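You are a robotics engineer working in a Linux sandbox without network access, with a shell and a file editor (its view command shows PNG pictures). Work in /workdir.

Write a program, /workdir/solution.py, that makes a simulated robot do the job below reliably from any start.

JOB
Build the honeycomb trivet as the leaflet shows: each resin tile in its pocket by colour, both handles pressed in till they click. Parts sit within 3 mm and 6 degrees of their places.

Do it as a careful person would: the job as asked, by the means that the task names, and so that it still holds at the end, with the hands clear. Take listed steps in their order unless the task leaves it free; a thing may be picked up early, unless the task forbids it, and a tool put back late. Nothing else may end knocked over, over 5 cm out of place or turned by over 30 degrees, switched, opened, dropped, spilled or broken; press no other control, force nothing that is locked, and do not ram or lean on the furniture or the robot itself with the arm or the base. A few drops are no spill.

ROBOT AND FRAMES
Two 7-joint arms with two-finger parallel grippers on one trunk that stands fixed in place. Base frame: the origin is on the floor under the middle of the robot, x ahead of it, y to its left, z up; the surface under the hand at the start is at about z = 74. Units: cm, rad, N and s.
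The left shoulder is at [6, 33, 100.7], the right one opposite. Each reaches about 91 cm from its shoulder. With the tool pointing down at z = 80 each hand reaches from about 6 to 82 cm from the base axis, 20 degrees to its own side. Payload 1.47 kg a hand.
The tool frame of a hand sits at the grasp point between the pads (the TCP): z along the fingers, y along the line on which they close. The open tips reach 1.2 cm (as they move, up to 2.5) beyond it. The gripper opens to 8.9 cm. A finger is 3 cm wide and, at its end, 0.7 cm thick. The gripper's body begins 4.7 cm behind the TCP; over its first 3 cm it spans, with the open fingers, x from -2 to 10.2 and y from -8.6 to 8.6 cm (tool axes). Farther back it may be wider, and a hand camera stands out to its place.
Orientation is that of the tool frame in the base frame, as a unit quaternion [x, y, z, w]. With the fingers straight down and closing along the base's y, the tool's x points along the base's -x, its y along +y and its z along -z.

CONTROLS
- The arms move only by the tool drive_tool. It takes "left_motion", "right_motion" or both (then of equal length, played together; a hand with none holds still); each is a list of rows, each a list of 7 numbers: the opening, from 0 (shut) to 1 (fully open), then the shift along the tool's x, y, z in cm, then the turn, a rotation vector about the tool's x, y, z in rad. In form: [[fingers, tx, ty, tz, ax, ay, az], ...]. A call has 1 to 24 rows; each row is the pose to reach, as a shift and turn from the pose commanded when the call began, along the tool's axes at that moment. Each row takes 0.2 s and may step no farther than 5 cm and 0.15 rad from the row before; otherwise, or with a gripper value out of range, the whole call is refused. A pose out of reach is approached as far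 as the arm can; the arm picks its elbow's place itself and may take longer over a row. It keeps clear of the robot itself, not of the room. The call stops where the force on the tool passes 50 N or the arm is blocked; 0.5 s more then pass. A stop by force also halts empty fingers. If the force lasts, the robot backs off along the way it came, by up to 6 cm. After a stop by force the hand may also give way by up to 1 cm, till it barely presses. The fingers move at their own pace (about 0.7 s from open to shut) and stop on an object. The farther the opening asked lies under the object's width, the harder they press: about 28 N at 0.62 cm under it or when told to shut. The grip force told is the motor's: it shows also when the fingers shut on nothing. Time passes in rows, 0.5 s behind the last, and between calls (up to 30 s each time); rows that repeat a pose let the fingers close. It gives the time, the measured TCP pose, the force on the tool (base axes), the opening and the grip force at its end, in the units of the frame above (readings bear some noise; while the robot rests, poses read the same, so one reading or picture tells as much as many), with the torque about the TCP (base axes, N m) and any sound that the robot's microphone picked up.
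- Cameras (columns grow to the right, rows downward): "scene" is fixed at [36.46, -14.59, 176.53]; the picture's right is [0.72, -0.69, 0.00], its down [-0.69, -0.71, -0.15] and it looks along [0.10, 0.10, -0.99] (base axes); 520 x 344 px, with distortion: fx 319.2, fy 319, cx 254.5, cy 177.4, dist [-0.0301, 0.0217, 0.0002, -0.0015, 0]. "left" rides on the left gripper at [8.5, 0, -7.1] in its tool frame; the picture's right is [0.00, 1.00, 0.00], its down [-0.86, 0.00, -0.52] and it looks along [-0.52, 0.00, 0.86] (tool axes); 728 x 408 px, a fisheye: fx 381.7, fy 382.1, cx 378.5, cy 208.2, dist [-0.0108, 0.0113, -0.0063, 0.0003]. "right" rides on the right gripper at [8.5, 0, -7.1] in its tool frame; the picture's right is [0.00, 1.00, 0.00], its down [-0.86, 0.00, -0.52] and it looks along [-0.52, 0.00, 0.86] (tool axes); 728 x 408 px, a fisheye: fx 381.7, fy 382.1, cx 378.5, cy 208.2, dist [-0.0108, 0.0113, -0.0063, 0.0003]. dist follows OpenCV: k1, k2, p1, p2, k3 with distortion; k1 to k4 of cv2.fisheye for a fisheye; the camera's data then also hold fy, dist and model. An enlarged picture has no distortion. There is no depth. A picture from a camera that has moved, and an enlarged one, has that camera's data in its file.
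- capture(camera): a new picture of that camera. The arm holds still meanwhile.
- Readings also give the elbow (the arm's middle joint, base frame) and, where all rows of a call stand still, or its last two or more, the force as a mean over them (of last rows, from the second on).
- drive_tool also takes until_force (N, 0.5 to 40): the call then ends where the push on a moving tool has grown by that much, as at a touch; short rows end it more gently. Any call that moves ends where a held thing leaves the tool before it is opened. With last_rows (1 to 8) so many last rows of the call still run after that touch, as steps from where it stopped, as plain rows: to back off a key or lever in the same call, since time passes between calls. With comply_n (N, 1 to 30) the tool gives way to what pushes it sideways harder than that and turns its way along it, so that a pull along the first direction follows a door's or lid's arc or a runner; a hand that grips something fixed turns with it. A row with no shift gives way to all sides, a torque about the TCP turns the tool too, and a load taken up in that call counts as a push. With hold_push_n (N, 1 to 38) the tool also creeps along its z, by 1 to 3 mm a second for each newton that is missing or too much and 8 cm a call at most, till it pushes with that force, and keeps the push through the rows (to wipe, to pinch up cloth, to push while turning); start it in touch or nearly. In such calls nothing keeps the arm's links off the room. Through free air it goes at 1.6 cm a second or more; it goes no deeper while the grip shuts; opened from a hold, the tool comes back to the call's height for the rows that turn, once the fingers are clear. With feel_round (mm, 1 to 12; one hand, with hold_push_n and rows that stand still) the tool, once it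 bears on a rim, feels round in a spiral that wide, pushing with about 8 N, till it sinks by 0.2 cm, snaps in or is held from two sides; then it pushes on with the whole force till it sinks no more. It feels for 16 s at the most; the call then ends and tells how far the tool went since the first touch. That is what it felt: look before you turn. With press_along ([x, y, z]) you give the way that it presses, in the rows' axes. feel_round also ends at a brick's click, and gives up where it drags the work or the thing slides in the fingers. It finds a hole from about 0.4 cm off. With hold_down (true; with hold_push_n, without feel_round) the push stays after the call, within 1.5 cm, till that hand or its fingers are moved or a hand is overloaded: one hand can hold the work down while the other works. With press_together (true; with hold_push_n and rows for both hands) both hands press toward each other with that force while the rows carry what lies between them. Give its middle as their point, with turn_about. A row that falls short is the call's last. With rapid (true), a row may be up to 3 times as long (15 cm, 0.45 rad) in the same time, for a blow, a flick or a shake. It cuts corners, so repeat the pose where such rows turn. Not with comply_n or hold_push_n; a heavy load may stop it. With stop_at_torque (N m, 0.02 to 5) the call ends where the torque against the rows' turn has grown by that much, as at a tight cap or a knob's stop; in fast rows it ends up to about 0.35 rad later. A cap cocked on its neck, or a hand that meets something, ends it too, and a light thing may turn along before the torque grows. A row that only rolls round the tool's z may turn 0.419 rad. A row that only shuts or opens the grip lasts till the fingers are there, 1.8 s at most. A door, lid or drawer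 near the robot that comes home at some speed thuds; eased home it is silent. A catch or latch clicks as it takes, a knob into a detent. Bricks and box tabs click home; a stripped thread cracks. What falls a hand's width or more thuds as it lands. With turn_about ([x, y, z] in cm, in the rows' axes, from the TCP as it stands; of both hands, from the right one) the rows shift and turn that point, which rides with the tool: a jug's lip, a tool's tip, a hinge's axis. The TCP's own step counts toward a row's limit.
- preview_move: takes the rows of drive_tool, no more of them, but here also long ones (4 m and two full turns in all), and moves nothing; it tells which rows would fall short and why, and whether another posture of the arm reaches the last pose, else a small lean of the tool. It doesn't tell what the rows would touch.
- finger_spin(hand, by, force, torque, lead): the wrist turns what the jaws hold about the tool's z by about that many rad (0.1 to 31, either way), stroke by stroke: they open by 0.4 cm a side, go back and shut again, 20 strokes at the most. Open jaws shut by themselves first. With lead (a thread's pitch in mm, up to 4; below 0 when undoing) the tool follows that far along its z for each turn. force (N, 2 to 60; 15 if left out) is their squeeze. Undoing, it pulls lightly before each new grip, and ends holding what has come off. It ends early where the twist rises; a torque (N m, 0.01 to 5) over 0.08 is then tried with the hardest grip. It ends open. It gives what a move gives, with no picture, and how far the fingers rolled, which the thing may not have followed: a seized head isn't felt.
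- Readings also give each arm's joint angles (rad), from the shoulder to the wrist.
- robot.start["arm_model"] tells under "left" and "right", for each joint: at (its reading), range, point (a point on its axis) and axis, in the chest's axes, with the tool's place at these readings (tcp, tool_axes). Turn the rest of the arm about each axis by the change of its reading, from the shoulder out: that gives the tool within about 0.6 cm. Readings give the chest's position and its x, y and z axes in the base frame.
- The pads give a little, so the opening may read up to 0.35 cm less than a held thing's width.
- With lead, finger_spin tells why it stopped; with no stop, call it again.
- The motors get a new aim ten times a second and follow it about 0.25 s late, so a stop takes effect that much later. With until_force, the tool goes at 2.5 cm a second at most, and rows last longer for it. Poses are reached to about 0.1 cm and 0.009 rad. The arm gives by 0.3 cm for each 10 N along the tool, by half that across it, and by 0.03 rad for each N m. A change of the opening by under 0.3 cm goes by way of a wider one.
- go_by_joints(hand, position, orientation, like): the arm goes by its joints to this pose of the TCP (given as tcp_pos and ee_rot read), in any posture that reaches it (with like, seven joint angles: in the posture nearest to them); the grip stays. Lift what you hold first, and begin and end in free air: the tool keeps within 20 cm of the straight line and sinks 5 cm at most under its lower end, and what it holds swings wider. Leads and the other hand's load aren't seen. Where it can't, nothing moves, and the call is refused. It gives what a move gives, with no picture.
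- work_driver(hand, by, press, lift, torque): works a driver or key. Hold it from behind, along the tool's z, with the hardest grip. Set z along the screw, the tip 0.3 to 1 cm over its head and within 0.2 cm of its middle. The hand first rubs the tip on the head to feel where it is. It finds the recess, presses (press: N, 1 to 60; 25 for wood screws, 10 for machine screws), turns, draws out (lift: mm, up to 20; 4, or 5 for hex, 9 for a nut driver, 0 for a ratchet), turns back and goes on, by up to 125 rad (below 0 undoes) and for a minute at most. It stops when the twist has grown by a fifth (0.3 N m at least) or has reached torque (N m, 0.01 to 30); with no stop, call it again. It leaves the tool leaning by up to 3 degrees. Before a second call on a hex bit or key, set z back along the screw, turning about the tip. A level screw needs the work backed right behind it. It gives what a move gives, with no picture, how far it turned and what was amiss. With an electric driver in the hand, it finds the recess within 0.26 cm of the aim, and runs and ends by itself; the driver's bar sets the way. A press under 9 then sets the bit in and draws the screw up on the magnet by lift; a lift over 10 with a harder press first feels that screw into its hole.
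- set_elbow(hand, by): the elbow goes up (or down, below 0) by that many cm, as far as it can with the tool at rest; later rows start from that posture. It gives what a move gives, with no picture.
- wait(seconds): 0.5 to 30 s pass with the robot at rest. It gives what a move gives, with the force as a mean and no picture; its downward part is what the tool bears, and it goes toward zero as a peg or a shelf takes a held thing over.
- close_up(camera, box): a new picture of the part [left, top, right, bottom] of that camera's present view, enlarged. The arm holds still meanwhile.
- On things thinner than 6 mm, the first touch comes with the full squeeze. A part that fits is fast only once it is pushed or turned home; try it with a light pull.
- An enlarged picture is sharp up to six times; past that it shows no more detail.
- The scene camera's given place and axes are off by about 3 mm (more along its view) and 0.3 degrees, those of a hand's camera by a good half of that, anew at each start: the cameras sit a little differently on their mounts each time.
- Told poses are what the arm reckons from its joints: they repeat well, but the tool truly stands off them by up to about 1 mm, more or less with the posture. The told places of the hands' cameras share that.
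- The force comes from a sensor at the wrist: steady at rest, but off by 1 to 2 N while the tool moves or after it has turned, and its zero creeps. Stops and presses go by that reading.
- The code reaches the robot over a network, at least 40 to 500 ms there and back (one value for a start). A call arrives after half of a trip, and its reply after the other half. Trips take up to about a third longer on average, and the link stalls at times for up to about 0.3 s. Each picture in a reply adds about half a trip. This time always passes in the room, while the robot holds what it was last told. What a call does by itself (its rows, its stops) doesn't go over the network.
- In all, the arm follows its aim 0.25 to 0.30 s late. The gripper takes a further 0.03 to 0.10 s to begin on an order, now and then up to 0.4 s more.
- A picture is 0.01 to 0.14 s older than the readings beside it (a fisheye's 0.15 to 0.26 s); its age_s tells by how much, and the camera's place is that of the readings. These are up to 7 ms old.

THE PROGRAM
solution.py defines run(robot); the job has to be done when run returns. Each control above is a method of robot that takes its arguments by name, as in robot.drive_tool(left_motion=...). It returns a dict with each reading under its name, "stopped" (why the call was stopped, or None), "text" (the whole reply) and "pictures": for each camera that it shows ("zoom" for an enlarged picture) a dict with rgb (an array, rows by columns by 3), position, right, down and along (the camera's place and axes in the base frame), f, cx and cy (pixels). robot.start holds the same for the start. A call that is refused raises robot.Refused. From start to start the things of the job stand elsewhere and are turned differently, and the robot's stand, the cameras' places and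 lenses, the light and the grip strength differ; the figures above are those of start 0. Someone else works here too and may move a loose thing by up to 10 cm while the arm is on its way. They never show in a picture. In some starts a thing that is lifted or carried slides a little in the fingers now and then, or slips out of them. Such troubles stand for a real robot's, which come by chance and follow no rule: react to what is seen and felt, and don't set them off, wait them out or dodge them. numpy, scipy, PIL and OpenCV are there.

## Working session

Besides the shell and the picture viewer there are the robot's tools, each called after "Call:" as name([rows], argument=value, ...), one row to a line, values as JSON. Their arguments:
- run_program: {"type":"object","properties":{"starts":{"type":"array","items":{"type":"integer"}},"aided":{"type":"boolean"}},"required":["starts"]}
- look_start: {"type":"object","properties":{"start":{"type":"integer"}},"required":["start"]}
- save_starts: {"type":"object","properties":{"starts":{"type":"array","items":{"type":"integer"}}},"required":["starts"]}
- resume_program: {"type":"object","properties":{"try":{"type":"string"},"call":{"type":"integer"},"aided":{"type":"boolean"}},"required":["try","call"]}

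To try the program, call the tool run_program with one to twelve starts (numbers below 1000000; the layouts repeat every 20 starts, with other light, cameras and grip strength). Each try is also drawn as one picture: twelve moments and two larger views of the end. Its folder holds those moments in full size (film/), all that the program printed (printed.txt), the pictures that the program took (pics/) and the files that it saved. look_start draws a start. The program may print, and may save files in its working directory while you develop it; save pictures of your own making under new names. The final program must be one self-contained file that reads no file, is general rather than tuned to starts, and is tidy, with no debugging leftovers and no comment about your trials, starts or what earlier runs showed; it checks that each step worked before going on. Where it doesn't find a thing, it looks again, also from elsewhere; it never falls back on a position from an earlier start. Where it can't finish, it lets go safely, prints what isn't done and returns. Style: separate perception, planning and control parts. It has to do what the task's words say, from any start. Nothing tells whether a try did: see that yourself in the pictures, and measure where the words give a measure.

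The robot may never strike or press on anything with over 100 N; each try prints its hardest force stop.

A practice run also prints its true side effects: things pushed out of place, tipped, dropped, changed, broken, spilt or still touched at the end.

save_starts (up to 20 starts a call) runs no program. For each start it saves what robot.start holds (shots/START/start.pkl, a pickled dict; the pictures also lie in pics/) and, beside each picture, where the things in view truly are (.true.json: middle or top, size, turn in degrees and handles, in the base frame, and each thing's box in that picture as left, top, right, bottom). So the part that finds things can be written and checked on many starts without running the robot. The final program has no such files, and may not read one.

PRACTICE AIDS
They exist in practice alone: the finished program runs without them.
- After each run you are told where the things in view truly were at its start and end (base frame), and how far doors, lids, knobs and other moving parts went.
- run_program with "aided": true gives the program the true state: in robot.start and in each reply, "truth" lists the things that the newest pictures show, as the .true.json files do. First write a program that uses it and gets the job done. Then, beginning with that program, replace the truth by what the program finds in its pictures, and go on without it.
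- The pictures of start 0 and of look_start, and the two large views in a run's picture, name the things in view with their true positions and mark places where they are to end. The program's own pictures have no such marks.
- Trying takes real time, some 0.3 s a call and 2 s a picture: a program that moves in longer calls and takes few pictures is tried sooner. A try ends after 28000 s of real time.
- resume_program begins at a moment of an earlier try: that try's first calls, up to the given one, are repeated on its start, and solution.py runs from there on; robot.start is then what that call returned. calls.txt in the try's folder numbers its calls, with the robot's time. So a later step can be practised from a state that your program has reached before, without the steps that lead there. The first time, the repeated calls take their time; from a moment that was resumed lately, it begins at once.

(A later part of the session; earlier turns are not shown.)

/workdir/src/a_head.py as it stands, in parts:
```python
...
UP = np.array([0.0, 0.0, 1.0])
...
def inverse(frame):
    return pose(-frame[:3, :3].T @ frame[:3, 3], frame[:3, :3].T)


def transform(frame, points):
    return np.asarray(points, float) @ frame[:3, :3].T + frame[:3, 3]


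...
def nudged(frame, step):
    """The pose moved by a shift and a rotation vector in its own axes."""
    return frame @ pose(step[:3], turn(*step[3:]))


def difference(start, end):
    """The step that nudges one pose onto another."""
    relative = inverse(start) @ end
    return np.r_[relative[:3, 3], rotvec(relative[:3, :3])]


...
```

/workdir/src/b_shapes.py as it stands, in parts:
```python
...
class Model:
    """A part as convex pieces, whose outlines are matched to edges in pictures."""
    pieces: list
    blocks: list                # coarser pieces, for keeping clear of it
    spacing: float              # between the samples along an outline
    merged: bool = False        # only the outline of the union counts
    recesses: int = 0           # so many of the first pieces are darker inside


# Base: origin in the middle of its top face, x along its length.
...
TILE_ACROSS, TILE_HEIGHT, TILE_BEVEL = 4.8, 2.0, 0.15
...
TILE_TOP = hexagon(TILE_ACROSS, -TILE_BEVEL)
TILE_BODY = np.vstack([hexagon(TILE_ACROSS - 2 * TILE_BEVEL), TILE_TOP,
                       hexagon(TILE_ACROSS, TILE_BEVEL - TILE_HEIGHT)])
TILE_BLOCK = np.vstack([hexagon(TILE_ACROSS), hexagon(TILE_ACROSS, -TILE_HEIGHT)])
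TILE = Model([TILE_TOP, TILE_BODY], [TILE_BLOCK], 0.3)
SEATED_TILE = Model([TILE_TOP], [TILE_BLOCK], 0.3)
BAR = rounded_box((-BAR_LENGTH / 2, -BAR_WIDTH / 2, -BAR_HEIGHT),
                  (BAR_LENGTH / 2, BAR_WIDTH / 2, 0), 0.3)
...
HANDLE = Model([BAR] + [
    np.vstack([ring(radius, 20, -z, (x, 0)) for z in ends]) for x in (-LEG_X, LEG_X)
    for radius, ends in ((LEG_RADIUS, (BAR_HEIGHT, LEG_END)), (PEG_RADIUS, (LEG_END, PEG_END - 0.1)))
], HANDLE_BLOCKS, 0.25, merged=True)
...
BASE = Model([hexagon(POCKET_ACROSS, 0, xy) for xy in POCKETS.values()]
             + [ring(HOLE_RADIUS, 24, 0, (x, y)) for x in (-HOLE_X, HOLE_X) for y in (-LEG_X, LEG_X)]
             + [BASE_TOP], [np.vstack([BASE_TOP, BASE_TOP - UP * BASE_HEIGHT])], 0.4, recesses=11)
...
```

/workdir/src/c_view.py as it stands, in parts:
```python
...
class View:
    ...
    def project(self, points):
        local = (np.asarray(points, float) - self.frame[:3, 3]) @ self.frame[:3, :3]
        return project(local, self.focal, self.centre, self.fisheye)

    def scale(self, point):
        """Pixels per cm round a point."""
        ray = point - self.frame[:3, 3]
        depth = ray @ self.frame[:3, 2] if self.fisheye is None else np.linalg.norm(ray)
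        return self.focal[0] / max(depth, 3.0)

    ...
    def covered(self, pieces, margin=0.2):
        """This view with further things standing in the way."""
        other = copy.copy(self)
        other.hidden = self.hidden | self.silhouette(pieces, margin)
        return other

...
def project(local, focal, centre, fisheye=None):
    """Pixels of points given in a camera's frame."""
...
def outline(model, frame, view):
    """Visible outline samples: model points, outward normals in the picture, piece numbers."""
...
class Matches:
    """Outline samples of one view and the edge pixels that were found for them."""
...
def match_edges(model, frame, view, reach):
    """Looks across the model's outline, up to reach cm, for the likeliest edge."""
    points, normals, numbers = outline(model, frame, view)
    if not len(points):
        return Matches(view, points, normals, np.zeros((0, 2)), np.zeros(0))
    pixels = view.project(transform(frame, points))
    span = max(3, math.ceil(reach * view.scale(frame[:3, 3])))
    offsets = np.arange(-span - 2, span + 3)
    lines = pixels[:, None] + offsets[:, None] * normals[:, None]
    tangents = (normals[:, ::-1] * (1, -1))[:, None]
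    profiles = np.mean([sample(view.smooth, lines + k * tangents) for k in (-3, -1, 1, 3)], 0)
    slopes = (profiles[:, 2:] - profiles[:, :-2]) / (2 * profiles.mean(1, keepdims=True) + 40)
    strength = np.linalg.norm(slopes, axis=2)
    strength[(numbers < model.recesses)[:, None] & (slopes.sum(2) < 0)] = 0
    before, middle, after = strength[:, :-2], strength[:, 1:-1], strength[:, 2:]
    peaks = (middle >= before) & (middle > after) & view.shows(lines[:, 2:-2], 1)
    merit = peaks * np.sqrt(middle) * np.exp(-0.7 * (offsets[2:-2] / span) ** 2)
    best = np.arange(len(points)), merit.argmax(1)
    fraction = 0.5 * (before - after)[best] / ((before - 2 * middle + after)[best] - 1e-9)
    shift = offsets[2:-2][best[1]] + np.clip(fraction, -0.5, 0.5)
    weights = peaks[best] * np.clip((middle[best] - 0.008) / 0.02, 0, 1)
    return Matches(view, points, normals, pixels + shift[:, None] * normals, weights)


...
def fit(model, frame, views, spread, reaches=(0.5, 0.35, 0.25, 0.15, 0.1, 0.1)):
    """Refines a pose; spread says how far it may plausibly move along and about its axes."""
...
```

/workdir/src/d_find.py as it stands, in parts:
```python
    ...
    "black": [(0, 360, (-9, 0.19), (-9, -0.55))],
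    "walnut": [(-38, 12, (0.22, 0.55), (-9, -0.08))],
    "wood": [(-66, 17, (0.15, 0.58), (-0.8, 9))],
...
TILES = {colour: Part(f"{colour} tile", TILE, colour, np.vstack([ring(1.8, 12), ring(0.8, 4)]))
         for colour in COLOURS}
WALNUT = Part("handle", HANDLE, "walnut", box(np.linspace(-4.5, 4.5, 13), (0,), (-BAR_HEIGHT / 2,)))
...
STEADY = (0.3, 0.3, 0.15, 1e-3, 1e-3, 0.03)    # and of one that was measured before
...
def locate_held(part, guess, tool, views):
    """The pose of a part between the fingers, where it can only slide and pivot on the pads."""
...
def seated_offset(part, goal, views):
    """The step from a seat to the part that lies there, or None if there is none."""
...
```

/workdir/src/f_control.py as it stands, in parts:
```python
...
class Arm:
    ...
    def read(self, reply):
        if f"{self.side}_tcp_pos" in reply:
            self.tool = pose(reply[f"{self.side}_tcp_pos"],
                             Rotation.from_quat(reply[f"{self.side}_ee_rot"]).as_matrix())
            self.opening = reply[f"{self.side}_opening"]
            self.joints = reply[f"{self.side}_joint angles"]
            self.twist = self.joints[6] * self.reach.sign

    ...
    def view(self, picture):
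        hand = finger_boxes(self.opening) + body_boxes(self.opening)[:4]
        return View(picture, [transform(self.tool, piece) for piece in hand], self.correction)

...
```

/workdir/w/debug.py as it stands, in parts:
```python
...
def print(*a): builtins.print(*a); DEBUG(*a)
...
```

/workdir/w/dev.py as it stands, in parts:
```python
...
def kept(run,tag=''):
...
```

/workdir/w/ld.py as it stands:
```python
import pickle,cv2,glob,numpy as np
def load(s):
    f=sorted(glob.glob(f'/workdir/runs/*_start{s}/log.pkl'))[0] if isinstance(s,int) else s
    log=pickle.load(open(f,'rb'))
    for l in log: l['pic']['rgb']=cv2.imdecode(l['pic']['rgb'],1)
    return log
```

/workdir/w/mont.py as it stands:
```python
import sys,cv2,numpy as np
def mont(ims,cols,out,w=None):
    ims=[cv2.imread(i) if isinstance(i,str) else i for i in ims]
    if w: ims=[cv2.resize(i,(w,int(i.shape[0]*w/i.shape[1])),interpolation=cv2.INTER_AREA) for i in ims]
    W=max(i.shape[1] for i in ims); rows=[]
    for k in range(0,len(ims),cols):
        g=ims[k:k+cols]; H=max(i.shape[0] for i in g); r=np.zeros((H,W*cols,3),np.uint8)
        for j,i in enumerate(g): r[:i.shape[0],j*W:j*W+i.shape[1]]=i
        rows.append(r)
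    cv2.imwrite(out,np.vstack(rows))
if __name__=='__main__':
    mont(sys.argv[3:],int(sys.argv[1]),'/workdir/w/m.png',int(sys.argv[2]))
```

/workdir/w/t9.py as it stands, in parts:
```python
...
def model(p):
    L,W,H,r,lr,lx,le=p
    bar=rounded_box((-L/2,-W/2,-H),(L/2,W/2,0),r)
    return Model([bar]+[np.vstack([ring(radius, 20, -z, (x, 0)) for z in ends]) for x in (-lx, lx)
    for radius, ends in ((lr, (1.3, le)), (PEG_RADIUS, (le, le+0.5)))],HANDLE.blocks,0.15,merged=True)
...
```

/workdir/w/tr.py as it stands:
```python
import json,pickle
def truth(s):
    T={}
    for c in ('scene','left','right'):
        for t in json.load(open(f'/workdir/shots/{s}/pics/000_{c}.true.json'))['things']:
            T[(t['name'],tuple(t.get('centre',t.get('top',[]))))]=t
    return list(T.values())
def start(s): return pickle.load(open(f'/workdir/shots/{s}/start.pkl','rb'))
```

View /workdir/w/m.png

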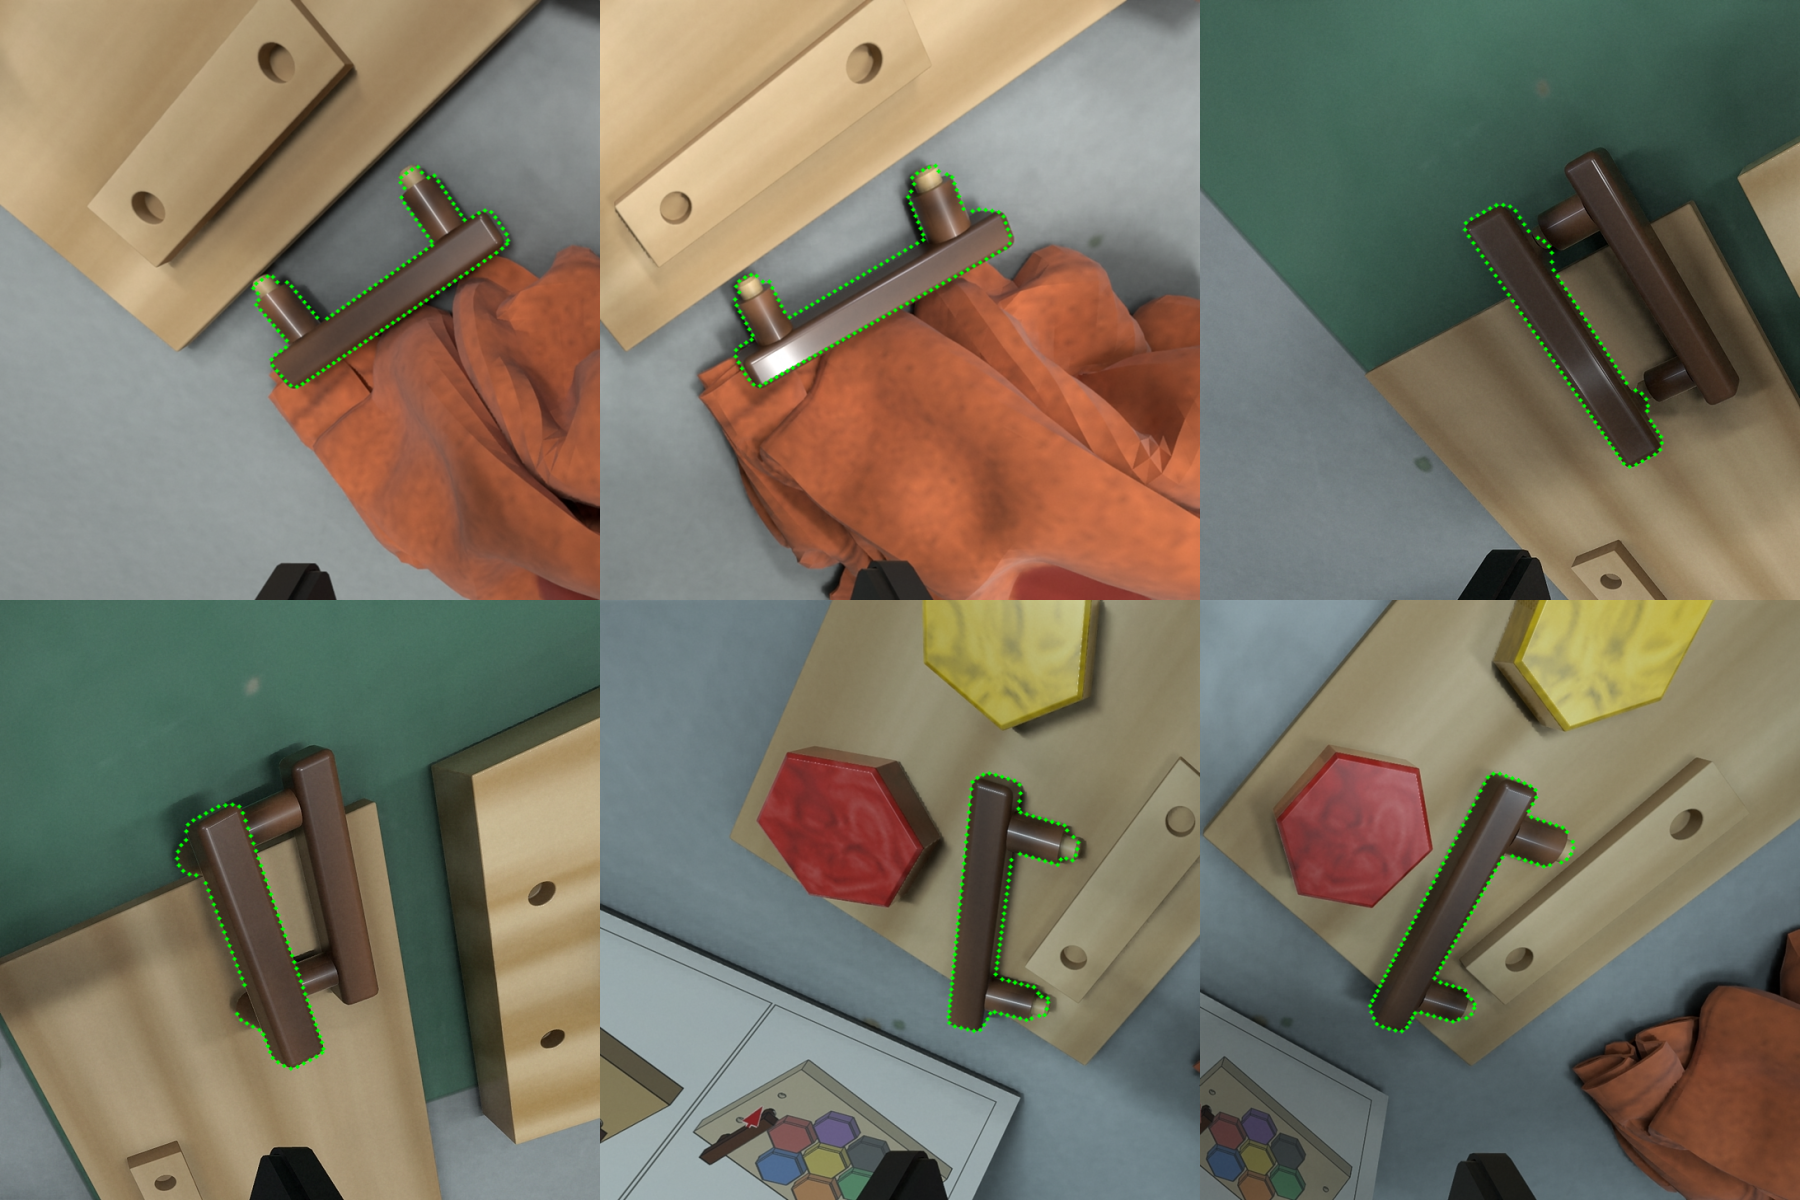

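```bash
cd /workdir; python - <<'E'
p='src/b_shapes.py'; s=open(p).read()
s=s.replace('''    recesses: int = 0           # so many of the first pieces are darker inside
''','''    recesses: int = 0           # so many of the first pieces are darker inside
    crest: tuple = (1, 1, 1)    # scales the first piece, a bevel's foot, onto the bevel's crest
''')
s=s.replace('''TILE = Model([TILE_TOP, TILE_BODY], [TILE_BLOCK], 0.3)
SEATED_TILE = Model([TILE_TOP], [TILE_BLOCK], 0.3)
''','''TILE_CREST = (1 - 2 * TILE_BEVEL / TILE_ACROSS,) * 2 + (0,)
TILE = Model([TILE_TOP, TILE_BODY], [TILE_BLOCK], 0.3, crest=TILE_CREST)
SEATED_TILE = Model([TILE_TOP], [TILE_BLOCK], 0.3, crest=TILE_CREST)
''')
open(p,'w').write(s)
p='src/c_view.py'; s=open(p).read()
s=s.replace('''    return Matches(view, points, normals, pixels + shift[:, None] * normals, weights)
''','''    crests = np.where(numbers[:, None] == 0, points * model.crest, points)
    to_crest = ((view.project(transform(frame, crests)) - pixels) * normals).sum(1)
    points = np.where((abs(shift - to_crest) < abs(shift))[:, None], crests, points)
    return Matches(view, points, normals, pixels + shift[:, None] * normals, weights)
''')
open(p,'w').write(s)
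p='src/d_find.py'; s=open(p).read()
s=s.replace('''"walnut": [(-38, 12, (0.22, 0.55), (-9, -0.08))],''','''"walnut": [(-38, 12, (0.22, 0.55), (-9, -0.08)), (-34, 11, (0.14, 0.3), (-9, -0.25))],''')
open(p,'w').write(s)
E
cd w; cat > t12.py <<'E'
from dev import *
R=sys.argv[1:] or ('012_start12','012_start19')
for r in R:
    K=sorted(kept(r,'held')+kept(r,'pre'),key=lambda k:k['file'])
    for a,k in zip(K,K[1:]):
        if 'pre' in a['file'] and 'held' in k['file'] and 'tile' in k['part']:
            part=TILES[k['part'].split()[0]]
            g=fit(TILE,a['guess'],a['views'],(0.25, 0.25, 0.2, 0.02, 0.02, 0.04))
            guess=k['guess']@inverse(a['frame'])@g.frame
            f=locate_held(part,guess,k['tool'],k['views'])
            print(k['part'][:6],difference(a['guess'],g.frame).round(2),round(g.support,2),difference(guess,f.frame).round(2),round(f.support,2))
    for k in kept(r,'check'):
        V=k['views']; b=fit(BASE,k['base'],[v.covered(k['blocks']) for v in V],STEADY)
        for v in V:
            seen = fit(BASE, b.frame, [v.covered(k['blocks'])], STEADY, (0.2, 0.1, 0.1)); v.frame = b.frame @ inverse(seen.frame) @ v.frame
        out=[]
        for n,seat in k['seats']:
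            o=seated_offset(TILES.get(n.split()[0],WALNUT),b.frame@seat,V)
            out.append('None' if o is None else '%.2f/%.2f/%.2f'%(np.hypot(*o[:2]),o[2],np.hypot(*o[3:5])))
        print(round(b.support,2),*out)
E
OMP_NUM_THREADS=1 python t12.py
```

```text
yellow [-0.09  0.07  0.01  0.   -0.   -0.  ] 0.93 [-0.08  0.03  0.02  0.    0.   -0.01] 0.99
orange [-0.06  0.04 -0.07  0.   -0.   -0.  ] 0.96 [-0.08  0.07  0.04 -0.    0.   -0.  ] 0.97
blue t [-0.01  0.05  0.01  0.   -0.   -0.  ] 0.99 [-0.1  -0.02  0.01 -0.    0.    0.  ] 0.94
blue t [-0.09  0.08  0.05 -0.    0.   -0.  ] 0.94 [-0.11  0.04 -0.02  0.   -0.01 -0.01] 0.98
blue t [-0.09  0.07  0.02 -0.   -0.    0.  ] 0.97 [-0.1  -0.   -0.01 -0.   -0.    0.  ] 0.98
red ti [-0.09  0.05 -0.01  0.    0.    0.  ] 0.92 [-0.06 -0.01  0.05 -0.01  0.   -0.  ] 0.98
purple [-0.07  0.06  0.06 -0.01  0.01 -0.  ] 1.0 [-0.13  0.12  0.01  0.   -0.01  0.  ] 0.97
black  [-0.02  0.05 -0.05  0.01 -0.    0.  ] 0.96 [-0.02 -0.07  0.05 -0.01  0.01  0.  ] 1.0
green  [-0.04  0.1  -0.12  0.   -0.01  0.  ] 0.89 [-0.07 -0.04  0.1  -0.    0.01  0.  ] 0.98
0.96 0.07/0.00/0.01
0.99 0.08/0.00/0.01 0.05/0.05/0.02
0.98 0.07/0.00/0.00 0.05/0.05/0.02 0.01/0.01/0.01
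0.99 0.07/0.02/0.01 0.06/0.04/0.02 0.01/-0.02/0.03 0.08/0.04/0.10
0.99 0.06/0.02/0.01 0.09/-0.00/0.01 0.06/-0.06/0.04 0.10/0.02/0.12 0.06/0.12/0.03
0.99 0.06/0.03/0.01 0.09/-0.02/0.01 0.06/-0.07/0.04 0.12/0.05/0.12 0.04/0.13/0.03 0.08/-0.00/0.09
yellow [ 0.    0.08  0.01 -0.   -0.    0.  ] 0.96 [ 0.01 -0.02  0.02  0.   -0.    0.  ] 1.0
orange [-0.    0.08 -0.03  0.   -0.    0.  ] 0.92 [-0.06  0.16 -0.04  0.    0.    0.  ] 1.0
blue t [-0.03 -0.02  0.   -0.   -0.   -0.  ] 0.99 [-0.03  0.05  0.02 -0.    0.    0.  ] 0.97
red ti [ 0.01  0.09 -0.07  0.   -0.    0.  ] 0.97 [-0.02  0.1   0.03  0.01 -0.    0.  ] 1.0
purple [-0.07 -0.14 -0.02 -0.01  0.    0.  ] 0.97 [-0.    0.1  -0.05  0.02 -0.01  0.  ] 1.0
purple [ 0.02  0.15 -0.05  0.01  0.    0.  ] 0.85 [ 0.    0.    0.07 -0.01 -0.    0.  ] 0.98
black  [-0.07 -0.02  0.01 -0.   -0.    0.  ] 0.95 [-0.    0.01 -0.03 -0.   -0.    0.  ] 0.94
green  [ 0.02  0.09 -0.04 -0.01 -0.01 -0.  ] 0.89 [ 0.02  0.02 -0.07  0.01 -0.    0.  ] 0.98
0.98 0.07/0.00/0.01
0.99 0.07/0.02/0.00 0.06/0.05/0.02
0.99 0.05/0.06/0.01 0.11/-0.03/0.01 0.06/0.04/0.01
1.0 0.05/0.05/0.01 0.05/0.05/0.02 0.07/0.06/0.03 0.06/-0.00/0.01
0.38 0.24/0.00/0.00 0.28/0.03/0.02 0.29/0.05/0.03 0.20/0.03/0.06 0.25/0.03/0.02
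1.0 0.09/0.00/0.01 0.07/0.04/0.01 0.05/0.06/0.02 0.07/0.02/0.06 0.08/0.02/0.09
1.0 0.08/0.03/0.01 0.13/-0.04/0.02 0.07/0.02/0.02 0.04/0.10/0.02 0.08/0.01/0.02 0.06/0.14/0.03
1.0 0.08/0.04/0.01 0.08/0.02/0.01 0.05/0.05/0.03 0.08/-0.00/0.04 0.08/-0.02/0.11 0.05/0.05/0.05 0.08/0.01/0.01
1.0 0.06/0.04/0.01 0.05/0.04/0.02 0.03/0.04/0.01 0.03/0.08/0.03 0.06/0.00/0.01 0.07/0.05/0.03 0.06/0.03/0.01 0.01/0.04/0.00
```

```bash
cd /workdir/w; cat > t13.py <<'E'
from dev import *
k=kept(sys.argv[1],'check')[int(sys.argv[2])]
V=k['views']; b=fit(BASE,k['base'],[v.covered(k['blocks']) for v in V],STEADY)
for v in V:
    seen = fit(BASE, b.frame, [v.covered(k['blocks'])], STEADY, (0.2, 0.1, 0.1)); v.frame = b.frame @ inverse(seen.frame) @ v.frame
ims=[v.rgb[:,:,::-1].copy() for v in V]
for n,seat in k['seats']:
    p=TILES.get(n.split()[0],WALNUT); o=seated_offset(p,b.frame@seat,V); print(n,o)
    if o is not None:
        for v,im in zip(V,ims):
            fr=nudged(b.frame@seat,o)
            for q in v.project(transform(fr,outline(SEATED_TILE if p.is_tile else HANDLE,fr,v)[0])): cv2.circle(im,tuple(int(x*8) for x in q),6,(0,255,0),-1,cv2.LINE_AA,3)
out=[]
for v,im in zip(V,ims):
    c=v.project(b.frame[:3,3]+UP).astype(int); h=int(10*v.scale(b.frame[:3,3])); print(v.scale(b.frame[:3,3]))
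    out.append(cv2.resize(im[max(c[1]-h,0):c[1]+h,max(c[0]-h,0):c[0]+h],(900,900),interpolation=cv2.INTER_CUBIC))
mont(out,2,'m.png')
E
OMP_NUM_THREADS=1 python t13.py 012_start12 5
```

```text
yellow tile [ 0.013  0.056  0.029 -0.014  0.001 -0.005]
orange tile [ 0.012  0.088 -0.015 -0.009 -0.001  0.008]
red tile [ 0.047 -0.041 -0.065  0.037 -0.001  0.01 ]
purple tile [-0.013 -0.117  0.048  0.118  0.006  0.019]
black tile [ 0.038 -0.024  0.13   0.027 -0.018 -0.007]
green tile [-0.009 -0.081 -0.003  0.089 -0.027 -0.017]
17.63170539776199
17.717000385462107
```

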